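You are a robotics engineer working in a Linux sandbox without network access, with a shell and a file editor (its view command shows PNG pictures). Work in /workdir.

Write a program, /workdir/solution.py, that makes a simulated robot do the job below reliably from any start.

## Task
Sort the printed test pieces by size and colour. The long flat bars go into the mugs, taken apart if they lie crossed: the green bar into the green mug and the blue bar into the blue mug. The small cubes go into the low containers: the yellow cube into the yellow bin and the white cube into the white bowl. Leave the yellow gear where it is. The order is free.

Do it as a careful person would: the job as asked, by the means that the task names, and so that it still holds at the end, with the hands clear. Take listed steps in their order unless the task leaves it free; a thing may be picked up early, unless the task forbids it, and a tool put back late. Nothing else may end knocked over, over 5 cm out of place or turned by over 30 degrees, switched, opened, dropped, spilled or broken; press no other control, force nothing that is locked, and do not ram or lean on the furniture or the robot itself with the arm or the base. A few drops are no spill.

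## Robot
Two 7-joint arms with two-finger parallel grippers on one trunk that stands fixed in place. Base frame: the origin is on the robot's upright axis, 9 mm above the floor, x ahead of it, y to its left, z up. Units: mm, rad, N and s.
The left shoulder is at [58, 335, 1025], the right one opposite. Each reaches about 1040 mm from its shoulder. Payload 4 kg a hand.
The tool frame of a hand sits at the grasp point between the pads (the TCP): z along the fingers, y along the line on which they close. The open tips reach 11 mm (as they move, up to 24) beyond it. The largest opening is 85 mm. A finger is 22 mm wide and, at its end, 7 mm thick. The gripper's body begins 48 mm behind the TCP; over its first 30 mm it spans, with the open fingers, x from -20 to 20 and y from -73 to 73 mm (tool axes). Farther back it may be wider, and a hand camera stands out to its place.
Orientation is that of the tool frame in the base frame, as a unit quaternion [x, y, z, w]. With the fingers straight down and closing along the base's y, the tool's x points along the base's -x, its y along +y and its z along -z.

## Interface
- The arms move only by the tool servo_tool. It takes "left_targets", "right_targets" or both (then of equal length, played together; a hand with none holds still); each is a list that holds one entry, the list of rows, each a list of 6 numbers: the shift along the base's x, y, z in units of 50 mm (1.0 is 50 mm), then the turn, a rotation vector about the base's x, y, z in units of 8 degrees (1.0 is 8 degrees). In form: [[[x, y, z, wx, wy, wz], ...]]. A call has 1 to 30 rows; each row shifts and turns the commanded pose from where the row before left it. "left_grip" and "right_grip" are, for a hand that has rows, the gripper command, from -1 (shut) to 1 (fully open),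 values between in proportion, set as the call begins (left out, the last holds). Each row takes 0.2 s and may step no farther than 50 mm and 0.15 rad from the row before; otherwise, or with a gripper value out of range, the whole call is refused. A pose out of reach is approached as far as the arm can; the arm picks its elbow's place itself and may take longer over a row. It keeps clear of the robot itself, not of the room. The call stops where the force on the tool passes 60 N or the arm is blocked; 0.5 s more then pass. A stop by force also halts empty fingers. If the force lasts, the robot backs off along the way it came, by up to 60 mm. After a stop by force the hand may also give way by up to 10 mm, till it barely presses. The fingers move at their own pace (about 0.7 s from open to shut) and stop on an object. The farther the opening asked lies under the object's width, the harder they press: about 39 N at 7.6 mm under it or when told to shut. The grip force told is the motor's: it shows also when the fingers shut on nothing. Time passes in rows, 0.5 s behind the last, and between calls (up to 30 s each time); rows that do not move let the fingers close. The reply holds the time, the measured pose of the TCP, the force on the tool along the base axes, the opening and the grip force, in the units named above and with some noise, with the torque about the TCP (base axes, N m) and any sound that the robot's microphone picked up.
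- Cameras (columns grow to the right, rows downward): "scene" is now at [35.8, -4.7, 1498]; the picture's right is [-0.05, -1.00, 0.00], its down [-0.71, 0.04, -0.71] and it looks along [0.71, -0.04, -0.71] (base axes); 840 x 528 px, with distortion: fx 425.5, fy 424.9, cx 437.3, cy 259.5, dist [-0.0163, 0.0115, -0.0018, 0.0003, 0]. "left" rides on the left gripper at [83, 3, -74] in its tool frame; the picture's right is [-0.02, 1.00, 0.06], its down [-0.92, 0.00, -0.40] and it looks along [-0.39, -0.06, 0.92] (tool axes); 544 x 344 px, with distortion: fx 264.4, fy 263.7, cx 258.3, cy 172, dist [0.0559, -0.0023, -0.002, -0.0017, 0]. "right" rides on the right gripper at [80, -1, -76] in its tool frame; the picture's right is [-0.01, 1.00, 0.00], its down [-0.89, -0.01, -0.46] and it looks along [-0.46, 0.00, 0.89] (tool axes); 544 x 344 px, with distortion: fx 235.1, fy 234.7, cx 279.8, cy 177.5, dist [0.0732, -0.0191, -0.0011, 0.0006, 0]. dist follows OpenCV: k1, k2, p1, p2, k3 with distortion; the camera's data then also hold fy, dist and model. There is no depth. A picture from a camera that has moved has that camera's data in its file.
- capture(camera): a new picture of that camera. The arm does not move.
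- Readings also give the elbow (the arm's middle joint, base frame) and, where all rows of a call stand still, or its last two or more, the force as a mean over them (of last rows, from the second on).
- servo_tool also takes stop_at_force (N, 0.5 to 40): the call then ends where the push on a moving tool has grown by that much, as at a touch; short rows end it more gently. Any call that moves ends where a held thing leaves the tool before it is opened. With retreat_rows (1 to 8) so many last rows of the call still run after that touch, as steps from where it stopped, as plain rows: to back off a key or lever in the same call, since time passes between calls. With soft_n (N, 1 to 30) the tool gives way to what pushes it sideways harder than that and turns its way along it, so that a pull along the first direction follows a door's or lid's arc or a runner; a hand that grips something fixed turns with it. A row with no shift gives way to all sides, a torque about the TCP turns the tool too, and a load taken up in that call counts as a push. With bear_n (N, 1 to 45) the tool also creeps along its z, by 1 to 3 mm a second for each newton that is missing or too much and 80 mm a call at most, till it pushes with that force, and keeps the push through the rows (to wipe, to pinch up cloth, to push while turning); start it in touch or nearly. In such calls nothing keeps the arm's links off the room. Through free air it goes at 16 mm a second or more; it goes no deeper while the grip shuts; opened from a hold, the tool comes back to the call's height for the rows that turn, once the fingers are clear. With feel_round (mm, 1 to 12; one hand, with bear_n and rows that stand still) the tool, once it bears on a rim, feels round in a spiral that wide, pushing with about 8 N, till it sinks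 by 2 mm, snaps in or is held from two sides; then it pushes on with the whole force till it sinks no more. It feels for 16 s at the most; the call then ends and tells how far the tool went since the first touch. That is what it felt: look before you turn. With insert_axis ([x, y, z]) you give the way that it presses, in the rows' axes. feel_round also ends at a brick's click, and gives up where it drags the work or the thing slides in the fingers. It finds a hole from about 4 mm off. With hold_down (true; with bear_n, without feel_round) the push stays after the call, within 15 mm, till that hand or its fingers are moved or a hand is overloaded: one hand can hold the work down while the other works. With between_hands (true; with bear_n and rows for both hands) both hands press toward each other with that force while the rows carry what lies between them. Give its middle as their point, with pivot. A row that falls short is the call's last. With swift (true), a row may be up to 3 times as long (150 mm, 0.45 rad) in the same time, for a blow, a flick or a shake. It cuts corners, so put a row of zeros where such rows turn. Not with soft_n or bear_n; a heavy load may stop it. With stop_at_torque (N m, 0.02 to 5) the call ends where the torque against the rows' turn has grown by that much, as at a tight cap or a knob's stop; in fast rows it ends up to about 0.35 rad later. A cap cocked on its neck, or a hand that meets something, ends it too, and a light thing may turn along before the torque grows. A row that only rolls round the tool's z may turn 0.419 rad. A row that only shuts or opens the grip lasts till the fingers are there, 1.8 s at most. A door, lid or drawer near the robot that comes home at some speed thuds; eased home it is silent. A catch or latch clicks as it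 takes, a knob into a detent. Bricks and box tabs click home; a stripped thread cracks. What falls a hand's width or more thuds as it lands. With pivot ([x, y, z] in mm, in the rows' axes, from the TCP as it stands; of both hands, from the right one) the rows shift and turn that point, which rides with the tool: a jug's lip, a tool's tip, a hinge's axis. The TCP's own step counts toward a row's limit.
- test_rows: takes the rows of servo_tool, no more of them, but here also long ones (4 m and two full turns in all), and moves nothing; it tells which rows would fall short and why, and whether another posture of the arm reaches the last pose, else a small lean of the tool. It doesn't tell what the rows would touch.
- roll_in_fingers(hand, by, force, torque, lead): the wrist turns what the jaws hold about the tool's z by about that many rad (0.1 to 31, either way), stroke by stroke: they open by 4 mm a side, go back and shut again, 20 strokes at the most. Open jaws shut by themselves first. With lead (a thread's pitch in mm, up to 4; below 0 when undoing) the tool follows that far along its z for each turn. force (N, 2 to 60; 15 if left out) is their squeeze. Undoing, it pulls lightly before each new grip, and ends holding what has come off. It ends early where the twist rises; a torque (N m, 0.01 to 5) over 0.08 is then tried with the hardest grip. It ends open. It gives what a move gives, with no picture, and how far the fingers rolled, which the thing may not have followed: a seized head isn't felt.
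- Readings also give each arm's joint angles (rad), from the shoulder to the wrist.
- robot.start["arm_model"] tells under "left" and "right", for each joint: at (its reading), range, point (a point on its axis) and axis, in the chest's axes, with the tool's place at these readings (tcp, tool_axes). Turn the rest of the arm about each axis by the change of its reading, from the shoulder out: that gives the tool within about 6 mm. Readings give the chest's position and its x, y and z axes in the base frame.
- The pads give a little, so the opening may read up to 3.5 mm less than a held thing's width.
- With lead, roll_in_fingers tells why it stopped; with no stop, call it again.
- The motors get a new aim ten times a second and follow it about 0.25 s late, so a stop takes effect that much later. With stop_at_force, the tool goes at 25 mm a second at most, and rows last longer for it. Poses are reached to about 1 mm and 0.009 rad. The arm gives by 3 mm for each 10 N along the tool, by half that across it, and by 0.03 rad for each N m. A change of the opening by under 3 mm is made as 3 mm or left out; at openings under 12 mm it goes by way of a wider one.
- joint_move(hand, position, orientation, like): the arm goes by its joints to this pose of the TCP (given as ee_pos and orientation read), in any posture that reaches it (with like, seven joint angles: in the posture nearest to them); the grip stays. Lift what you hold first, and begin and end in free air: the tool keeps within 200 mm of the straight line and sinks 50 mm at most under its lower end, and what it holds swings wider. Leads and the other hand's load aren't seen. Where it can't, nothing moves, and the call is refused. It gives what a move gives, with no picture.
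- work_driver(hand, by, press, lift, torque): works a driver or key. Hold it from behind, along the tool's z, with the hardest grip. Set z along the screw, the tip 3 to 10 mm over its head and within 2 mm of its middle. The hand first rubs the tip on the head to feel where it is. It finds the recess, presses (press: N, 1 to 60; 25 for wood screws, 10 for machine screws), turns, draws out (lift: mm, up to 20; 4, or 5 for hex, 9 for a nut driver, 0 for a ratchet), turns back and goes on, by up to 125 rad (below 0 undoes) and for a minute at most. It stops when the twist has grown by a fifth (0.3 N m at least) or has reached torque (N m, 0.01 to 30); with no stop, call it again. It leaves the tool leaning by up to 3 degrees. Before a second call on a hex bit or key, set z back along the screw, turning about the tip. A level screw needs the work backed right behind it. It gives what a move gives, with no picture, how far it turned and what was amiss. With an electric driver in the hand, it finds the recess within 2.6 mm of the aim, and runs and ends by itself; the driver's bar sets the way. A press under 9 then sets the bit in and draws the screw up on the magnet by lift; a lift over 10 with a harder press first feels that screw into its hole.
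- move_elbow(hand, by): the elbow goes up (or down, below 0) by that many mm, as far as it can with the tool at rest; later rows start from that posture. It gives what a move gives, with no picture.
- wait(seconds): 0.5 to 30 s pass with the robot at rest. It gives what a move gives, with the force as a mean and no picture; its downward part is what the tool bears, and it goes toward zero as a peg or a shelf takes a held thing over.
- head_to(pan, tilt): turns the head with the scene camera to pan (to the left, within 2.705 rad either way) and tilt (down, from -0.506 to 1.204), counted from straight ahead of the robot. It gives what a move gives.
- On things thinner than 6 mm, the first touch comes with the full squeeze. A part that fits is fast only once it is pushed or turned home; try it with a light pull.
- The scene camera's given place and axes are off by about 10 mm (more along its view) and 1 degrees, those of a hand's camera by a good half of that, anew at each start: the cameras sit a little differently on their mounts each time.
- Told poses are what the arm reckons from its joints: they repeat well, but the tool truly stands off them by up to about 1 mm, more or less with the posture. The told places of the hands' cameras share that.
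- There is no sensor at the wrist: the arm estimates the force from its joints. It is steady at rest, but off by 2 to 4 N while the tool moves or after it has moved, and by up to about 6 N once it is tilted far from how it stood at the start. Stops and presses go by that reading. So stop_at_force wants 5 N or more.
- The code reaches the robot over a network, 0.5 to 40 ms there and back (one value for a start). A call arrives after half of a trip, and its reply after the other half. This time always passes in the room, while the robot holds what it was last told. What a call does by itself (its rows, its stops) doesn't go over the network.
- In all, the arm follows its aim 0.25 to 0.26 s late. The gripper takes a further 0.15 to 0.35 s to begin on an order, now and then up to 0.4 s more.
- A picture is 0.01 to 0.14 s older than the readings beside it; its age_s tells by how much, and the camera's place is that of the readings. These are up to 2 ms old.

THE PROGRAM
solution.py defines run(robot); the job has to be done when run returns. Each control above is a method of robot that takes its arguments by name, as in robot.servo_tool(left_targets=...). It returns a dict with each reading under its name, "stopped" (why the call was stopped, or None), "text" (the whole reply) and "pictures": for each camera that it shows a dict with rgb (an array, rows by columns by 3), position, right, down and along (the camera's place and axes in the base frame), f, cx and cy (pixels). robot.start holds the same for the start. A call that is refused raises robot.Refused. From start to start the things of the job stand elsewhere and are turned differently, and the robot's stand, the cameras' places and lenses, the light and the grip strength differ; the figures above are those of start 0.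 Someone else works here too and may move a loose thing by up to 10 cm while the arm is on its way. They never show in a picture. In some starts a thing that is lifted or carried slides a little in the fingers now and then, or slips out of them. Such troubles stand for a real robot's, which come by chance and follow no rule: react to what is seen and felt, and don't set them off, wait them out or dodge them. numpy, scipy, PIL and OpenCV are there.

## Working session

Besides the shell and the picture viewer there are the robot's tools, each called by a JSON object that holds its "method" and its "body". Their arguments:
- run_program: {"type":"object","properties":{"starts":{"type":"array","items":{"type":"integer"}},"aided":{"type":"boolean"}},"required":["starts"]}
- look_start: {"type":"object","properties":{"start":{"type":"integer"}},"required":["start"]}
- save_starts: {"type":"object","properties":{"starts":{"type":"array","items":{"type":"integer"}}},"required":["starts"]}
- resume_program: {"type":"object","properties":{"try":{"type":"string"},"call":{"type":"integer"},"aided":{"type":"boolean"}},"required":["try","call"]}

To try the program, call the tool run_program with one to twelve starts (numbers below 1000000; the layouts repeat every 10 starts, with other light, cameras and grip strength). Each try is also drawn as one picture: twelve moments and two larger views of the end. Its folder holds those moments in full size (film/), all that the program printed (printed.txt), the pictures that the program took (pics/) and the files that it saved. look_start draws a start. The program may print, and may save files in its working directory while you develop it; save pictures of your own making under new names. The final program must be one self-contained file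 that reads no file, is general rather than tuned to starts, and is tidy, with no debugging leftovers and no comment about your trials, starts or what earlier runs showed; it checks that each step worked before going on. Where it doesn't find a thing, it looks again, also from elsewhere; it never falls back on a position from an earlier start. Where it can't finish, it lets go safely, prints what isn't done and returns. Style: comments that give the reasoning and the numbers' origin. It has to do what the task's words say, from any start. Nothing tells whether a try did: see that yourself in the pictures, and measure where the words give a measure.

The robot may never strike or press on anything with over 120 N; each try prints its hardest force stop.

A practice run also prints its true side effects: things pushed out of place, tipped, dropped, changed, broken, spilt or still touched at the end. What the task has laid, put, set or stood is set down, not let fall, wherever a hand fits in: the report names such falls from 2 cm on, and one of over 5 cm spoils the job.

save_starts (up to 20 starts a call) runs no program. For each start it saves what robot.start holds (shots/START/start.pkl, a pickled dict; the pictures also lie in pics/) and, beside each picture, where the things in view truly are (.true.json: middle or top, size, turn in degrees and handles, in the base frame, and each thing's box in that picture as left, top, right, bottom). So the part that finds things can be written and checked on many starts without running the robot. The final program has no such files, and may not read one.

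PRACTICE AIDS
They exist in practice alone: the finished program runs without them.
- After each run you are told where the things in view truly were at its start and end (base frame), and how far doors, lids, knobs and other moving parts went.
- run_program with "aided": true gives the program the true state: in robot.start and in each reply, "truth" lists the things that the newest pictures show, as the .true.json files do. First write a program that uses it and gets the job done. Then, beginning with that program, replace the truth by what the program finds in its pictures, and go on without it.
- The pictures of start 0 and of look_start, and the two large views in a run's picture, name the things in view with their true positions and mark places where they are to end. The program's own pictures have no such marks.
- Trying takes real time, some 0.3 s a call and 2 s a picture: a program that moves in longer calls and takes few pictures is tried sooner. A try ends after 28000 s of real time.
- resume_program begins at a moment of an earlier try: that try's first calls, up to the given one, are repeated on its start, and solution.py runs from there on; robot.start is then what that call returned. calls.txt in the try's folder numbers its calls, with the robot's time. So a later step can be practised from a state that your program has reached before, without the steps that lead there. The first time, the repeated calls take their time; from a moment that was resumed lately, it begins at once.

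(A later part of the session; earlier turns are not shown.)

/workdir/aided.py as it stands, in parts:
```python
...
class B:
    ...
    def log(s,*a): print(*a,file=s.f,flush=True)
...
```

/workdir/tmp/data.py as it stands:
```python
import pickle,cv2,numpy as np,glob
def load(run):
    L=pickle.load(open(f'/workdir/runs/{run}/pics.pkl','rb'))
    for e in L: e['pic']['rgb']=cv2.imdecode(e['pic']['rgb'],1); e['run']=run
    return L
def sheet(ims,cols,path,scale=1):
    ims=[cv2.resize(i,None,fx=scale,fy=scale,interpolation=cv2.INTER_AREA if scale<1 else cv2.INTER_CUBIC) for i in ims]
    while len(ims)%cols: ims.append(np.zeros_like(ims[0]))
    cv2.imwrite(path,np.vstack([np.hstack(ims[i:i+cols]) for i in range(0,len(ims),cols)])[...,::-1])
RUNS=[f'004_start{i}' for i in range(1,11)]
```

View /workdir/tmp/a.png

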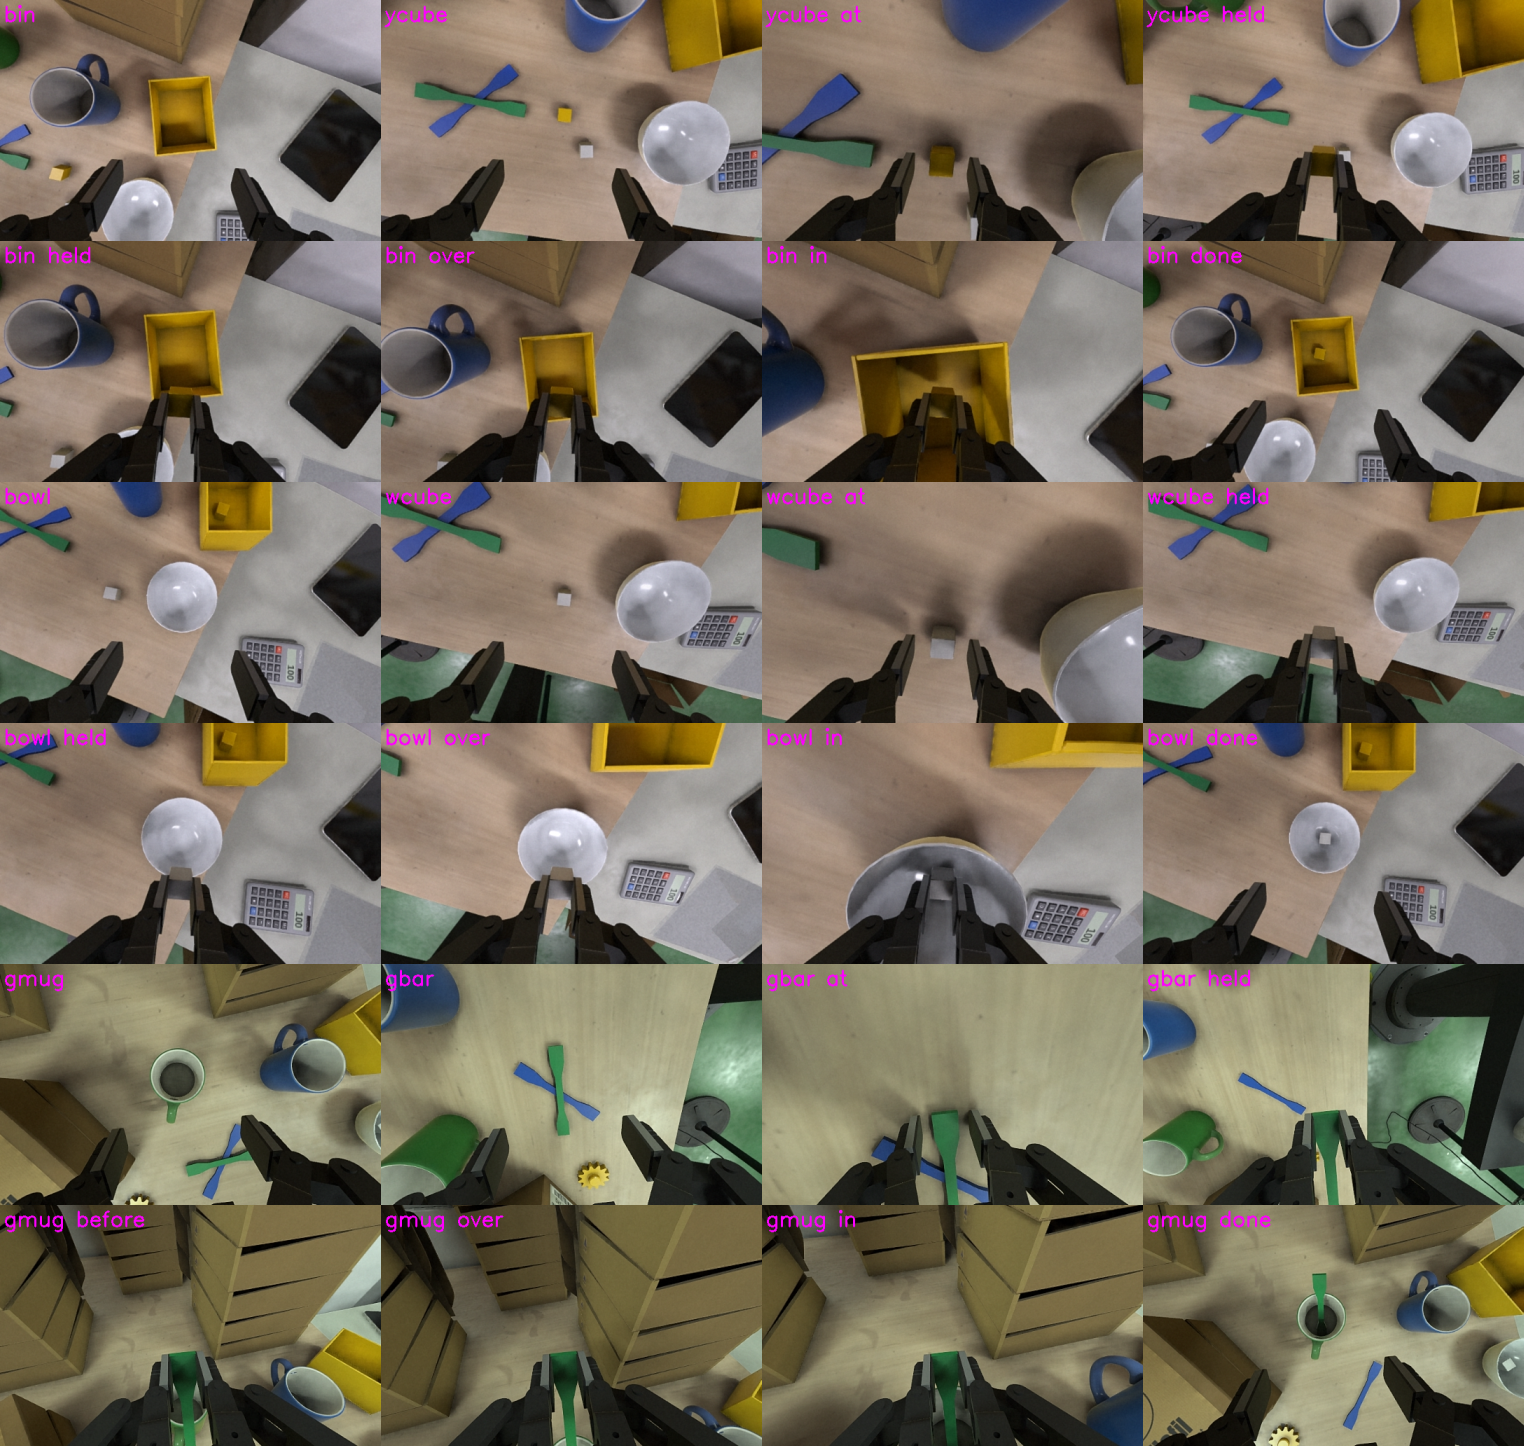

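```bash
cd /workdir/tmp; python3 -c "
from data import *
ims=[]
D={r:load(r) for r in RUNS}
for tag in ('ycube','wcube','bin done','bowl done','gmug','bbar at','bmug done'):
  for r in RUNS[:9]:
    e=[e for e in D[r] if e['tag']==tag and e['cam']!='scene'][0]
    y=150 if tag=='bbar at' else 70
    ims.append(e['pic']['rgb'][y:y+190,180:370])
sheet(ims,9,'a.png',1)
"
```

```text
(no output)
```

View /workdir/tmp/a.png

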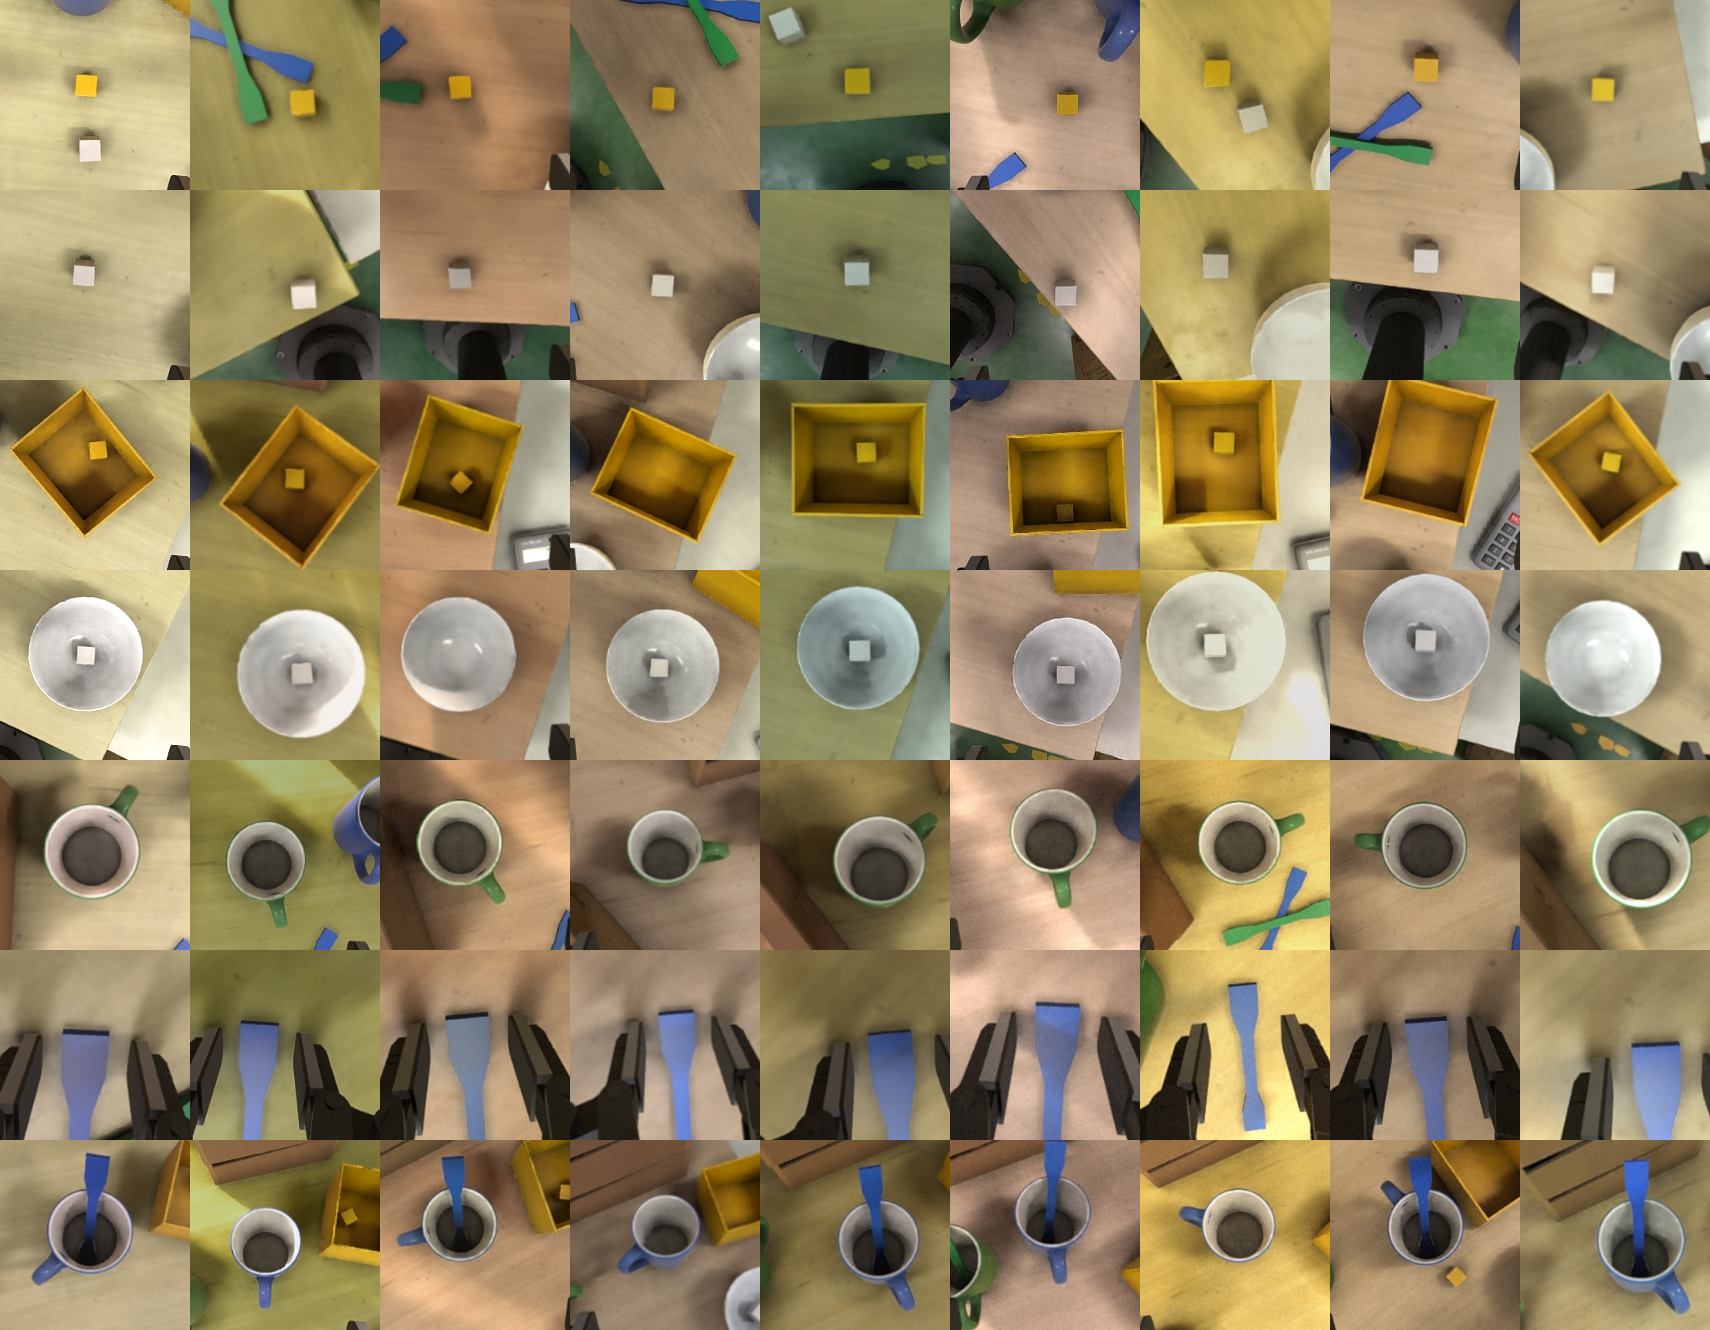

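{"method": "save_starts", "body": {"starts": [20,21,22,23,24,25,26,27,28,29,30,31,32,33,34,35,36,37,38,39]}}

```text
shots/20: start.pkl, pics/000_scene.true.json, pics/000_right.true.json, pics/000_left.true.json
shots/21: start.pkl, pics/000_scene.true.json, pics/000_right.true.json, pics/000_left.true.json
shots/22: start.pkl, pics/000_scene.true.json, pics/000_right.true.json, pics/000_left.true.json
shots/23: start.pkl, pics/000_scene.true.json, pics/000_right.true.json, pics/000_left.true.json
shots/24: start.pkl, pics/000_scene.true.json, pics/000_right.true.json, pics/000_left.true.json
shots/25: start.pkl, pics/000_scene.true.json, pics/000_right.true.json, pics/000_left.true.json
shots/26: start.pkl, pics/000_scene.true.json, pics/000_right.true.json, pics/000_left.true.json
shots/27: start.pkl, pics/000_scene.true.json, pics/000_right.true.json, pics/000_left.true.json
shots/28: start.pkl, pics/000_scene.true.json, pics/000_right.true.json, pics/000_left.true.json
shots/29: start.pkl, pics/000_scene.true.json, pics/000_right.true.json, pics/000_left.true.json
shots/30: start.pkl, pics/000_scene.true.json, pics/000_right.true.json, pics/000_left.true.json
shots/31: start.pkl, pics/000_scene.true.json, pics/000_right.true.json, pics/000_left.true.json
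shots/32: start.pkl, pics/000_scene.true.json, pics/000_right.true.json, pics/000_left.true.json
shots/33: start.pkl, pics/000_scene.true.json, pics/000_right.true.json, pics/000_left.true.json
shots/34: start.pkl, pics/000_scene.true.json, pics/000_right.true.json, pics/000_left.true.json
shots/35: start.pkl, pics/000_scene.true.json, pics/000_right.true.json, pics/000_left.true.json
shots/36: start.pkl, pics/000_scene.true.json, pics/000_right.true.json, pics/000_left.true.json
shots/37: start.pkl, pics/000_scene.true.json, pics/000_right.true.json, pics/000_left.true.json
shots/38: start.pkl, pics/000_scene.true.json, pics/000_right.true.json, pics/000_left.true.json
shots/39: start.pkl, pics/000_scene.true.json, pics/000_right.true.json, pics/000_left.true.json
```

```bash
cd /workdir/tmp; cat > prof.py <<'EOF'
from data import *
def proj(c,P):
    R=np.array([c['right'],c['down'],c['along']]); q=(P-np.array(c['position']))@R.T
    x,y=q[...,0]/q[...,2],q[...,1]/q[...,2]; k1,k2,p1,p2,k3=c['dist']; r=x*x+y*y; g=1+k1*r+k2*r*r
    return np.stack([(x*g+2*p1*x*y+p2*(r+2*x*x))*c['f']+c['cx'],(y*g+p1*(r+2*y*y)+2*p2*x*y)*c['fy']+c['cy']],-1).astype(np.float32)
W=[];ims=[]
for r in RUNS:
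    L=load(r)
    e=[e for e in L if e['tag']=='gbar'][0]; t=e['T']['gbar']; y=np.radians(t['yaw'])
    a,b=np.meshgrid(np.arange(-95,95,.25),np.arange(-22,22,.25))
    P=np.array([*t['centre'][:2],t['foot_top_z'][1]])+a[...,None]*[np.cos(y),np.sin(y),0]+b[...,None]*[-np.sin(y),np.cos(y),0]
    uv=proj(e['pic'],P); o=cv2.remap(e['pic']['rgb'],uv[...,0],uv[...,1],1).astype(float)
    g=o[...,1]-np.maximum(o[...,0],o[...,2]); m=g>(np.percentile(g,90)+np.median(g))/2
    w=m.sum(0)*.25; i=np.where(w>6)[0]; ln=(i[-1]-i[0])*.25
    W.append(np.interp(np.linspace(i[0],i[-1],61),np.arange(len(w)),w)*150/ln)
    e=L[0]; a,b=np.meshgrid(np.arange(560,-480,-3.),np.arange(1120,380,-3.))
    uv=proj(e['pic'],np.dstack([b,a,0*a+t['foot_top_z'][0]-4])); ims.append(cv2.remap(e['pic']['rgb'],uv[...,0],uv[...,1],1))
W=np.median(W,0); print(np.round(W[30:],1)); print(np.round(W[30::-1],1))
sheet(ims,5,'a.png')
EOF
python3 prof.py; cd ..; grep -h -E '^(touch|down)' runs/004_*/log.txt | sed -E 's/^(\w+ \w+).*\] \[(.*)\] err \[(.*)\] [0-9.]+ F.*/\1 \3/' | awk '{printf "%s%s:%s ", substr($1,1,1),substr($2,1,1),$NF} END{print ""}'
```

```text
[ 9.7  9.4 10.1  9.9  9.9 10.2 10.9 10.9 10.8 10.7 10.8 10.8 11.2 12.
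 13.1 14.3 15.4 16.6 17.7 18.7 19.9 20.6 20.7 20.6 20.5 20.5 20.5 20.5
 20.4 20.2 15. ]
[ 9.7 10.1 10.  10.  10.5 11.1 10.9 10.9 10.8 10.8 10.8 10.8 11.3 12.2
 13.5 14.5 15.6 16.7 17.8 18.9 20.  20.7 20.9 20.8 20.8 20.6 20.5 20.4
 20.3 19.9 13.8]
dr:-0.2 tr:-0.4 dr:-0.6 tr:8.3 dl:5.3 tl:1. dl:5.2 tl:10.7 dr:-0.5 tr:-1.1 dr:0.2 tr:6.4 dl:4.7 tl:7.1 dl:4.8 tl:8.2 dr:0.1 tr:0.3 dr:0.4 tr:5.7 dl:4.7 tl:0.1 dl:4.9 tl:0.4 dr:0.2 tr:-0.1 dr:-2.4 tr:0. dl:4.6 tl:7.7 dl:4.7 tl:8. dr:-0.9 tr:-0.5 dr:-0.8 tr:6.9 dl:4.5 tl:5.7 dl:4.6 tl:-0.1 dr:0.4 tr:-0.8 dr:-0.7 tr:5. dl:5. tl:10.1 dl:4.8 tl:7.9 dr:0.4 tr:0.2 dr:0.1 tr:9.2 dl:5.3 tl:11.9 dl:5.2 tl:7. dr:-0.4 tr:0.9 dr:-0.3 tr:5.8 dl:4.7 tl:8. dl:52.4 tl:0.9 dr:-0.3 tr:-0.9 dr:-0.4 tr:5.8 dl:3.8 tl:7.2 dl:3.7 tl:8.1 dr:0.4 tr:-0.2 dr:-0.1 tr:-0.3 dl:5.3 tl:7.3 dl:5.1 tl:6.8 
```

View /workdir/tmp/a.png

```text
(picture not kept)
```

```bash
cd /workdir; mkdir -p src; cat > src/a_head.py <<'EOF'
"""Sort printed test pieces: bars into the mugs, cubes into the bin and the bowl.

The scene camera tells roughly where things are. A hand camera then measures each thing from
two places by fitting its outline, which also gives its height. Grasps and set-down poses are
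chosen with a model of the hand, every move near a thing is guarded by force, and each step is
checked, so that a piece that was moved or has slipped is looked for and taken again.

Units are mm and rad; places are in the base frame unless said otherwise.
"""
import itertools
from dataclasses import dataclass, replace

import cv2
import numpy as np
from scipy import ndimage
from scipy.spatial.transform import Rotation

rad = np.radians
UP = np.array([0.0, 0.0, 1.0])

# Cubes first: they may lie beside a bar's end, and a bar in a mug stands in the hand's way.
GOALS = {"yellow cube": "yellow bin", "white cube": "white bowl",
         "green bar": "green mug", "blue bar": "blue mug"}
THINGS = [*GOALS.values(), "yellow gear", *GOALS]

# Usual length, width and height of each shape (the mug without its handle). They seed the
# searches; the fits then measure the sizes at hand.
SIZES = {"cube": (20, 20, 20), "bar": (150, 20, 4), "mug": (78, 78, 95),
         "bin": (115, 96, 72), "bowl": (109, 109, 54), "gear": (58, 58, 18)}
# A bar is a tensile specimen: half widths (a 10 mm neck, 20 mm tabs) against the distance
# from its middle.
BAR_PROFILE = ((0, 29, 52, 75), (5, 5, 10, 10))
FLOOR = {"mug": 7, "bin": 3, "bowl": 4}  # thickness of each container's bottom
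USUAL_BENCH_HEIGHT = 750  # only to aim the first look; the true height is measured
WORK_AREA = ((380, 1100), (-540, 540))  # x and y: all that the arms can reach on a bench


EOF
cat > src/b_view.py <<'EOF'
# ---------------------------------------------------------------------------- pictures

def heading(angle):
    """The level unit vector at this angle from the base's x."""
    return np.array([np.cos(angle), np.sin(angle), 0.0])


def wrap(angle, period=2 * np.pi):
    return (angle + period / 2) % period - period / 2


def shape_of(name):
    return name.split()[1]


@dataclass
class Thing:
    """A thing's top face or rim. `slope` is how much a bar rises along its yaw."""
    name: str
    top: np.ndarray
    yaw: float = 0.0
    slope: float = 0.0
    length: float = 0.0
    width: float = 0.0
    score: float = 0.0
    measured: bool = False

    def __post_init__(self):
        self.shape = shape_of(self.name)
        self.length = self.length or SIZES[self.shape][0]
        self.width = self.width or SIZES[self.shape][1]

    @property
    def axes(self):
        """Rows: along the length, along the width, and the face's normal."""
        along = heading(self.yaw) * np.cos(self.slope) + UP * np.sin(self.slope)
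        across = heading(self.yaw + np.pi / 2)
        return np.array([along, across, np.cross(along, across)])


class View:
    """One picture with its camera."""

    def __init__(self, picture):
        self.rgb = cv2.GaussianBlur(np.asarray(picture["rgb"], np.float32), (0, 0), 0.6)
        self.origin = np.array(picture["position"], float)
        self.axes = np.array([picture["right"], picture["down"], picture["along"]], float)
        self.focal = np.array([picture["f"], picture.get("fy", picture["f"])])
        self.centre = np.array([picture["cx"], picture["cy"]])
        self.dist = picture.get("dist", np.zeros(5))

    def project(self, points):
        local = (points - self.origin) @ self.axes.T
        depth = np.maximum(local[..., 2], 1e-3)
        x, y = local[..., 0] / depth, local[..., 1] / depth
        k1, k2, p1, p2, k3 = self.dist
        # Far outside the picture the lens polynomial would fold points back in.
        x, y = np.clip(x, -3, 3), np.clip(y, -3, 3)
        r2 = np.minimum(x * x + y * y, 2.5)
        gain = 1 + r2 * (k1 + r2 * (k2 + r2 * k3))
        bent = np.stack([x * gain + 2 * p1 * x * y + p2 * (r2 + 2 * x * x),
                         y * gain + 2 * p2 * x * y + p1 * (r2 + 2 * y * y)], -1)
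        return bent * self.focal + self.centre

    def read(self, pixels):
        """Colours at these pixels; black outside the picture."""
        grid = np.asarray(pixels, np.float32).reshape(-1, pixels.shape[-2], 2)
        colours = cv2.remap(self.rgb, grid, None, cv2.INTER_LINEAR)
        return colours.reshape(*pixels.shape[:-1], 3)

    def colours(self, points):
        return self.read(self.project(points))


def tint(rgb, colour):
    """How much of a colour each pixel has. Ratios of channels leave the brightness out."""
    red, green, blue = np.moveaxis(rgb + 6, -1, 0)  # the offset calms the grain in the dark
    if colour == "green":
        return np.clip(1 - np.maximum(red, blue) / green, -0.05, 0.45)
    if colour == "blue":
        return np.clip(1 - np.maximum(red, 0.9 * green) / blue, 0.0, 0.5)
    if colour == "yellow":
        return np.clip(1 - blue / np.minimum(red, green), 0, 1) * (red > 0.8 * green)
    brightest = np.maximum(np.maximum(red, green), blue)
    if colour == "white":
        return (np.minimum(np.minimum(red, green), blue) - 6) / np.maximum(brightest, 110)
    return np.log(brightest)  # "bright"


def ring(radius, count=16):
    angles = np.arange(count) * 2 * np.pi / count
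    return radius * np.stack([np.cos(angles), np.sin(angles), 0 * angles], -1)


class Plan:
    """A picture laid onto level planes, as grids over x and y."""

    def __init__(self, view, area, step):
        self.view, self.step = view, step
        self.x, self.y = np.meshgrid(*(np.arange(*span, step) for span in area), indexing="ij")

    def colours(self, height):
        return self.view.colours(np.dstack([self.x, self.y, np.full(self.x.shape, height)]))

    def tint(self, height, colour):
        return tint(self.colours(height), colour).astype(np.float32)

    def mean(self, grid, radius):
        """The mean over a disc round each cell."""
        cells = int(radius / self.step)
        disc = np.hypot(*np.mgrid[-cells:cells + 1, -cells:cells + 1]) <= radius / self.step
        return cv2.filter2D(grid, -1, disc / disc.sum())

    def at(self, grid, offset):
        """What lies this far from each cell."""
        shift = np.array([[1, 0, -offset[1] / self.step], [0, 1, -offset[0] / self.step]])
        return cv2.warpAffine(grid, shift, grid.shape[::-1], borderMode=cv2.BORDER_REPLICATE)

    def around(self, grid, radius, rank):
        """The value of this rank (0 to 15) on a ring round each cell."""
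        return np.sort([self.at(grid, offset) for offset in ring(radius)], 0)[rank]

    def peaks(self, score, least):
        """Cells of the best local maxima, 30 mm or more apart, best first."""
        crest = ndimage.maximum_filter(score, 2 * int(30 / self.step) + 1)
        cells = zip(*np.nonzero((score == crest) & (score > least)))
        return sorted(cells, key=lambda cell: -score[cell])[:4]

    def place(self, cell, height):
        return np.array([self.x[cell], self.y[cell], height], float)


def spot_patch(plan, name, height, colour, inner, outer, rank):
    """Patches that are richer in a colour all over `inner` than most of a ring at `outer`."""
    shade = plan.mean(plan.tint(height, colour), 3)
    inside = np.minimum(plan.mean(shade, inner), plan.around(shade, inner, 2))
    score = plan.mean(inside - plan.around(shade, outer, rank), 0.4 * inner)
    return [Thing(name, plan.place(cell, height), score=score[cell])
            for cell in plan.peaks(score, 0.04)]


def spot_mug(plan, name, bench, colour):
    """A mug seen from the side: a coloured foot, bare beside it, under a white opening."""
    rim = bench + SIZES["mug"][2]
    foot = plan.mean(plan.tint(bench + 5, colour), 4)
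    wall = plan.mean(foot, 34) - plan.around(foot, 50, 6)
    opening = plan.mean(plan.tint(rim, "white") - 2 * plan.tint(rim, colour), 33)
    score = np.maximum(wall, 0) * opening
    return [Thing(name, plan.place(cell, rim), score=score[cell])
            for cell in plan.peaks(score, 0.08)]


def spot_bar(plan, name, height, colour):
    """Straight ridges of a colour, too narrow for a mug and too long for its handle."""
    shade = plan.tint(height, colour)
    reach = int(75 / plan.step)

    def ridge(yaw):
        side = 17 * heading(yaw + np.pi / 2)
        flanks = np.maximum(plan.at(shade, side), plan.at(shade, -side))
        return np.clip(plan.mean(shade - flanks, 3), 0, None)

    def along(yaw):
        line = np.zeros((2 * reach + 1,) * 2, np.float32)
        cells = np.rint(reach + np.outer(np.arange(-reach, reach + 1), heading(yaw)[:2]))
        line[tuple(cells.astype(int).T)] = 1
        return cv2.filter2D(ridge(yaw), -1, line / line.sum(), borderType=cv2.BORDER_CONSTANT)

    yaws = rad(np.arange(0, 180, 4))
    scores = np.array([along(yaw) for yaw in yaws])
    best, bars = scores.max(0), []
    for cell in plan.peaks(best, 0.1):
        yaw = yaws[scores[(slice(None), *cell)].argmax()]
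        # Follow the ridge to its ends, over the gap that a crossing bar leaves.
        stations = np.arange(-150, 151.0)
        cells = np.array(cell)[:, None] + np.outer(heading(yaw)[:2], stations) / plan.step
        on_bar = ndimage.map_coordinates(ridge(yaw), cells, order=1) > 0.4 * best[cell]
        runs, _ = ndimage.label(ndimage.binary_closing(on_bar, np.ones(32)))
        run = stations[runs == 1 + np.argmax(np.bincount(runs, minlength=2)[1:])]
        if len(run) > 90:
            top = plan.place(cell, height) + run.mean() * heading(yaw)
            bars.append(Thing(name, top, yaw, length=len(run), score=best[cell]))
    return bars


def spot(plan, name, bench):
    """Rough places where a picture may show this thing, the likeliest first."""
    colour, shape = name.split()
    length, width, height = SIZES[shape]
    if shape == "mug":
        return spot_mug(plan, name, bench, colour)
    if shape == "bar":
        return spot_bar(plan, name, bench + height, colour)
    # The ring lies just outside the thing's corners. Its rank leaves room for what else of
    # that colour may cross it: the thing's own side wall, or a white top next to the bench.
    rank = {"cube": 14, "gear": 13, "bowl": 8, "bin": 8}[shape]
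    return spot_patch(plan, name, bench + height, colour, 0.45 * width - 4, 0.55 * length + 16, rank)


EOF
cat src/a_head.py src/b_view.py > tmp/sol.py; cat > tmp/t_spot.py <<'EOF'
from data import *
from sol import *
import json,time,sys
N=['green bar','green mug','blue bar','blue mug','yellow cube','yellow bin','white cube','white bowl','yellow gear']
K=['gbar','gmug','bbar','bmug','ycube','bin','wcube','bowl','gear']
def ctr(t):
    c=np.array([*t['centre'][:2],t['foot_top_z'][1]])
    if t['name']=='mug': c-=18*heading(rad(t['yaw']))
    return c
if __name__=='__main__':
  TR={}; cases=[]
  for r in RUNS:
    e=load(r)[0]; TR[int(r[9:])%10]=e['T']; cases.append((r,e['pic'],e['T']))
  if len(sys.argv)>1:
    for i in range(40): cases.append((i,pickle.load(open(f'../shots/{i}/start.pkl','rb'))['pictures']['scene'],TR[i%10]))
  for r,pic,T in cases:
    plan=Plan(View(pic),WORK_AREA,3); s=''; t0=time.time()
    for n,k in zip(N,K):
        if isinstance(r,int) and k in('gmug','bin','gear'): continue
        L=spot(plan,n,750)
        if k not in T: continue
        c=ctr(T[k]); good=[t for t in L if np.linalg.norm((t.top-c)[:2])<45]; bad=[t for t in L if np.linalg.norm((t.top-c)[:2])>=45]
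        g=good[0].score if good else 0; b=bad[0].score if bad else 0
        s+=f" {k} {g*100:2.0f}/{b*100:2.0f}{'!' if b>=g else ' '}"+(f"e{np.linalg.norm((good[0].top-c)[:2]):2.0f}" if good and not isinstance(r,int) else '')
    print(str(r)[-2:],s,round(time.time()-t0,1))
EOF
cd tmp; python3 t_spot.py 1
```

```text
t1  gbar 31/ 0 e 9 gmug 37/14 e 9 bbar 41/ 0 e 8 bmug 40/10 e10 ycube 32/15 e 8 bin 38/34 e 6 wcube 18/ 0 e 4 bowl 11/ 0 e 4 gear 21/ 0 e17 0.7
t2  gbar 35/12 e 8 gmug 30/11 e 9 bbar 41/ 0 e 7 bmug 38/ 0 e15 ycube 26/10 e 8 bin 30/20 e 9 wcube 37/16 e 5 bowl 31/ 8 e 6 0.7
t3  gbar 46/ 0 e23 gmug 35/20 e26 bbar 37/ 0 e27 bmug 34/ 0 e25 ycube 46/14 e33 bin 39/39 e38 wcube 29/ 6 e23 bowl 15/ 0 e27 gear 42/ 0 e34 0.7
t4  gbar 43/11 e12 gmug 44/23 e19 bbar 41/ 0 e16 bmug 44/11 e19 ycube 54/12 e16 bin 60/61!e32 wcube 20/ 0 e20 bowl 14/ 5 e25 0.7
t5  gbar 36/ 0 e 4 gmug 32/13 e 1 bbar 36/ 0 e 5 bmug 32/ 0 e 8 ycube 34/ 6 e 8 bin 40/33 e 5 wcube 26/12 e 8 bowl 16/ 0 e 8 0.7
t6  gbar 41/11 e27 gmug  0/38! bbar 41/ 0 e25 bmug  0/36! ycube 45/21 e25 bin 61/56 e35 wcube 16/18!e20 bowl 14/ 0 e20 0.7
t7  gbar 39/ 0 e 5 gmug 39/10 e12 bbar 36/ 0 e 4 bmug 38/ 0 e17 ycube 28/10 e 3 bin 28/24 e12 wcube 35/12 e 3 bowl 22/ 5 e 6 gear 19/ 0 e16 0.7
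t8  gbar 45/ 0 e 7 gmug 41/18 e 3 bbar 42/ 0 e10 bmug 36/ 0 e 4 ycube 43/ 9 e18 bin 54/60!e13 wcube 30/11 e11 bowl 19/ 0 e 8 0.7
t9  gbar 43/ 0 e20 gmug 43/16 e32 bbar 41/ 0 e18 bmug 36/ 9 e37 ycube 40/ 6 e15 bin 49/38 e26 wcube 30/24 e14 bowl 26/12 e15 0.7
10  gbar 41/ 0 e34 gmug 41/15 e38 bbar 35/ 0 e37 bmug 33/ 0 e30 ycube 46/14 e38 bin 44/48!e31 wcube 16/ 0 e29 bowl 14/ 0 e32 0.7
0  gbar 45/ 0  bbar 36/ 0  bmug 30/ 0  ycube 30/23  wcube 21/23! bowl 24/25! 0.6
1  gbar 32/ 0  bbar 40/ 0  bmug 40/ 9  ycube 31/17  wcube 19/29! bowl 11/25! 0.6
2  gbar 36/18  bbar 41/ 0  bmug 38/ 0  ycube 25/21  wcube 36/40! bowl 31/11  0.6
3  gbar 46/ 0  bbar 37/ 0  bmug 34/ 0  ycube 45/24  wcube 28/30! bowl 16/ 0  0.6
4  gbar 44/12  bbar 42/ 0  bmug 44/11  ycube 57/12  wcube 19/52! bowl 14/21! 0.6
5  gbar 34/ 0  bbar 37/ 0  bmug 32/ 0  ycube 34/ 9  wcube 27/43! bowl 19/30! 0.6
6  gbar 41/10  bbar 40/ 0  bmug  0/36! ycube 46/19  wcube 15/41! bowl 14/25! 0.6
7  gbar 40/ 0  bbar 37/ 0  bmug 38/ 0  ycube 28/28! wcube 36/53! bowl 22/22! 0.6
8  gbar 45/ 0  bbar 42/ 0  bmug 34/ 0  ycube 40/ 9  wcube 29/21  bowl 19/17  0.6
9  gbar 42/ 0  bbar 39/ 0  bmug 36/ 8  ycube 46/12  wcube 19/42! bowl 25/12  0.6
10  gbar 40/ 0  bbar 35/ 0  bmug 34/ 0  ycube 47/35  wcube  0/37! bowl 13/21! 0.6
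11  gbar 43/ 0  bbar 42/ 0  bmug 39/ 8  ycube 43/28  wcube 24/23  bowl 17/15  0.6
12  gbar 32/15  bbar 39/ 0  bmug 41/ 8  ycube 41/17  wcube 23/47! bowl 20/11  0.6
13  gbar 43/14  bbar 35/ 0  bmug 37/ 0  ycube 30/ 9  wcube 31/26  bowl 24/18  0.6
14  gbar 39/ 0  bbar 40/ 0  bmug  0/39! ycube 53/18  wcube 22/11  bowl 23/ 0  0.6
15  gbar 28/ 0  bbar 38/ 0  bmug 39/ 0  ycube 44/40  wcube 19/33! bowl 12/20! 0.6
16  gbar 37/14  bbar 39/ 0  bmug 38/ 0  ycube 29/18  wcube 30/54! bowl 21/41! 0.5
17  gbar 45/12  bbar 41/ 0  bmug 34/ 0  ycube 43/16  wcube 25/27! bowl 23/20  0.6
18  gbar 45/ 0  bbar 41/ 0  bmug 37/ 0  ycube 39/ 8  wcube 33/19  bowl 18/ 4  0.6
19  gbar 40/15  bbar 40/ 0  bmug 41/10  ycube 45/28  wcube 30/25  bowl 21/23! 0.6
20  gbar 44/ 0  bbar 39/ 0  bmug 38/ 0  ycube 34/35! wcube 27/55! bowl 21/25! 0.6
21  gbar 40/ 0  bbar 35/ 0  bmug 32/ 0  ycube 25/23  wcube 32/36! bowl 25/26! 0.6
22  gbar 38/15  bbar 35/ 0  bmug 40/ 0  ycube 22/26! wcube 40/42! bowl 30/22  0.6
23  gbar 42/17  bbar 34/ 0  bmug 36/ 0  ycube 38/51! wcube 28/40! bowl 15/21! 0.6
24  gbar 37/ 0  bbar 41/ 0  bmug 43/ 8  ycube 61/18  wcube 21/52! bowl 21/33! 0.6
25  gbar 35/ 0  bbar 38/ 0  bmug 37/ 8  ycube 44/19  wcube 22/54! bowl 12/18! 0.6
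26  gbar 42/15  bbar 38/ 0  bmug 34/ 0  ycube 36/15  wcube 27/54! bowl 22/31! 0.6
27  gbar 32/ 0  bbar 39/ 0  bmug 42/ 9  ycube 39/12  wcube 25/43! bowl 15/25! 0.6
28  gbar 44/ 0  bbar 40/ 0  bmug 41/ 9  ycube 47/ 9  wcube 21/23! bowl 11/ 0  0.6
29  gbar 39/ 0  bbar 41/ 0  bmug 39/12  ycube 52/26  wcube  0/31! bowl  9/12! 0.6
30  gbar 43/ 0  bbar 40/ 0  bmug 34/ 0  ycube 37/18  wcube 25/45! bowl 20/31! 0.6
31  gbar 32/10  bbar 42/ 0  bmug 44/ 9  ycube 24/46! wcube 21/23! bowl 18/14  0.6
32  gbar 29/ 0  bbar 38/ 0  bmug 36/ 0  ycube 37/13  wcube 23/46! bowl 19/38! 0.6
33  gbar 45/10  bbar 38/ 0  bmug 34/ 0  ycube 39/14  wcube 31/31! bowl 25/27! 0.6
34  gbar 45/14  bbar 34/ 0  bmug 30/ 0  ycube 44/24  wcube 26/41! bowl  0/20! 0.6
35  gbar 32/21  bbar 36/ 0  bmug 37/ 9  ycube 34/11  wcube 24/57! bowl 14/12  0.6
36  gbar 45/ 0  bbar 39/ 0  bmug 27/ 0  ycube 43/22  wcube 21/18  bowl 16/ 6  0.6
37  gbar 42/16  bbar 41/ 0  bmug 44/10  ycube 46/18  wcube 28/50! bowl 18/23! 0.6
38  gbar 42/10  bbar 43/ 0  bmug 42/ 0  ycube 41/10  wcube 31/43! bowl 24/ 0  0.6
39  gbar 44/ 0  bbar 40/ 0  bmug 36/ 0  ycube 41/ 7  wcube 30/48! bowl 18/32! 0.6
```

```bash
cd /workdir/tmp; cat > t_bench.py <<'EOF'
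from t_spot import *
def bare_bench(plan, bench, near):
    rgb=plan.colours(bench)
    light=np.log(rgb+10)
    # sharp edges: fine-scale gradient minus the coarse-scale one
    fine=light-cv2.GaussianBlur(light,(0,0),2.0)
    edges=np.abs(cv2.GaussianBlur(fine,(0,0),0.7)).mean(-1)>TH
    r=int(15/plan.step)
    disc=cv2.getStructuringElement(cv2.MORPH_ELLIPSE,(2*r+1,2*r+1))
    lab,n=ndimage.label(edges,np.ones((3,3)))
    edges&=np.bincount(lab.ravel())[lab]>25
    core=cv2.erode(np.uint8(~edges),disc)
    lab,n=ndimage.label(core)
    close=np.hypot(plan.x-near[0],plan.y-near[1])<130
    k=1+np.argmax(np.bincount(lab[close],minlength=2)[1:])
    return cv2.dilate(np.uint8(lab==k),disc)>0,edges
TH=float(sys.argv[1])
ims=[];TR={}
cases=[]
for r in ['003_start0']+RUNS:
    e=load(r)[0]; TR[int(r[9:])%10]=e['T']; cases.append((e['pic'],e['T']))
for i in (10,29,34,20,23,31,15,28,36): cases.append((pickle.load(open(f'../shots/{i}/start.pkl','rb'))['pictures']['scene'],TR[i%10]))
for pic,T in cases:
    plan=Plan(View(pic),WORK_AREA,3); m,ed=bare_bench(plan,750,T['gbar']['centre'])
    o=plan.colours(750).astype(np.uint8); o[ed]=o[ed]//2; cv2.drawContours(o,cv2.findContours(np.uint8(m),cv2.RETR_LIST,1)[0],-1,(255,0,0),1)
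    ims.append(o[::-1,::-1].copy())
sheet(ims,5,'a.png')
EOF
python3 t_bench.py 0.018
```

```text
(no output)
```

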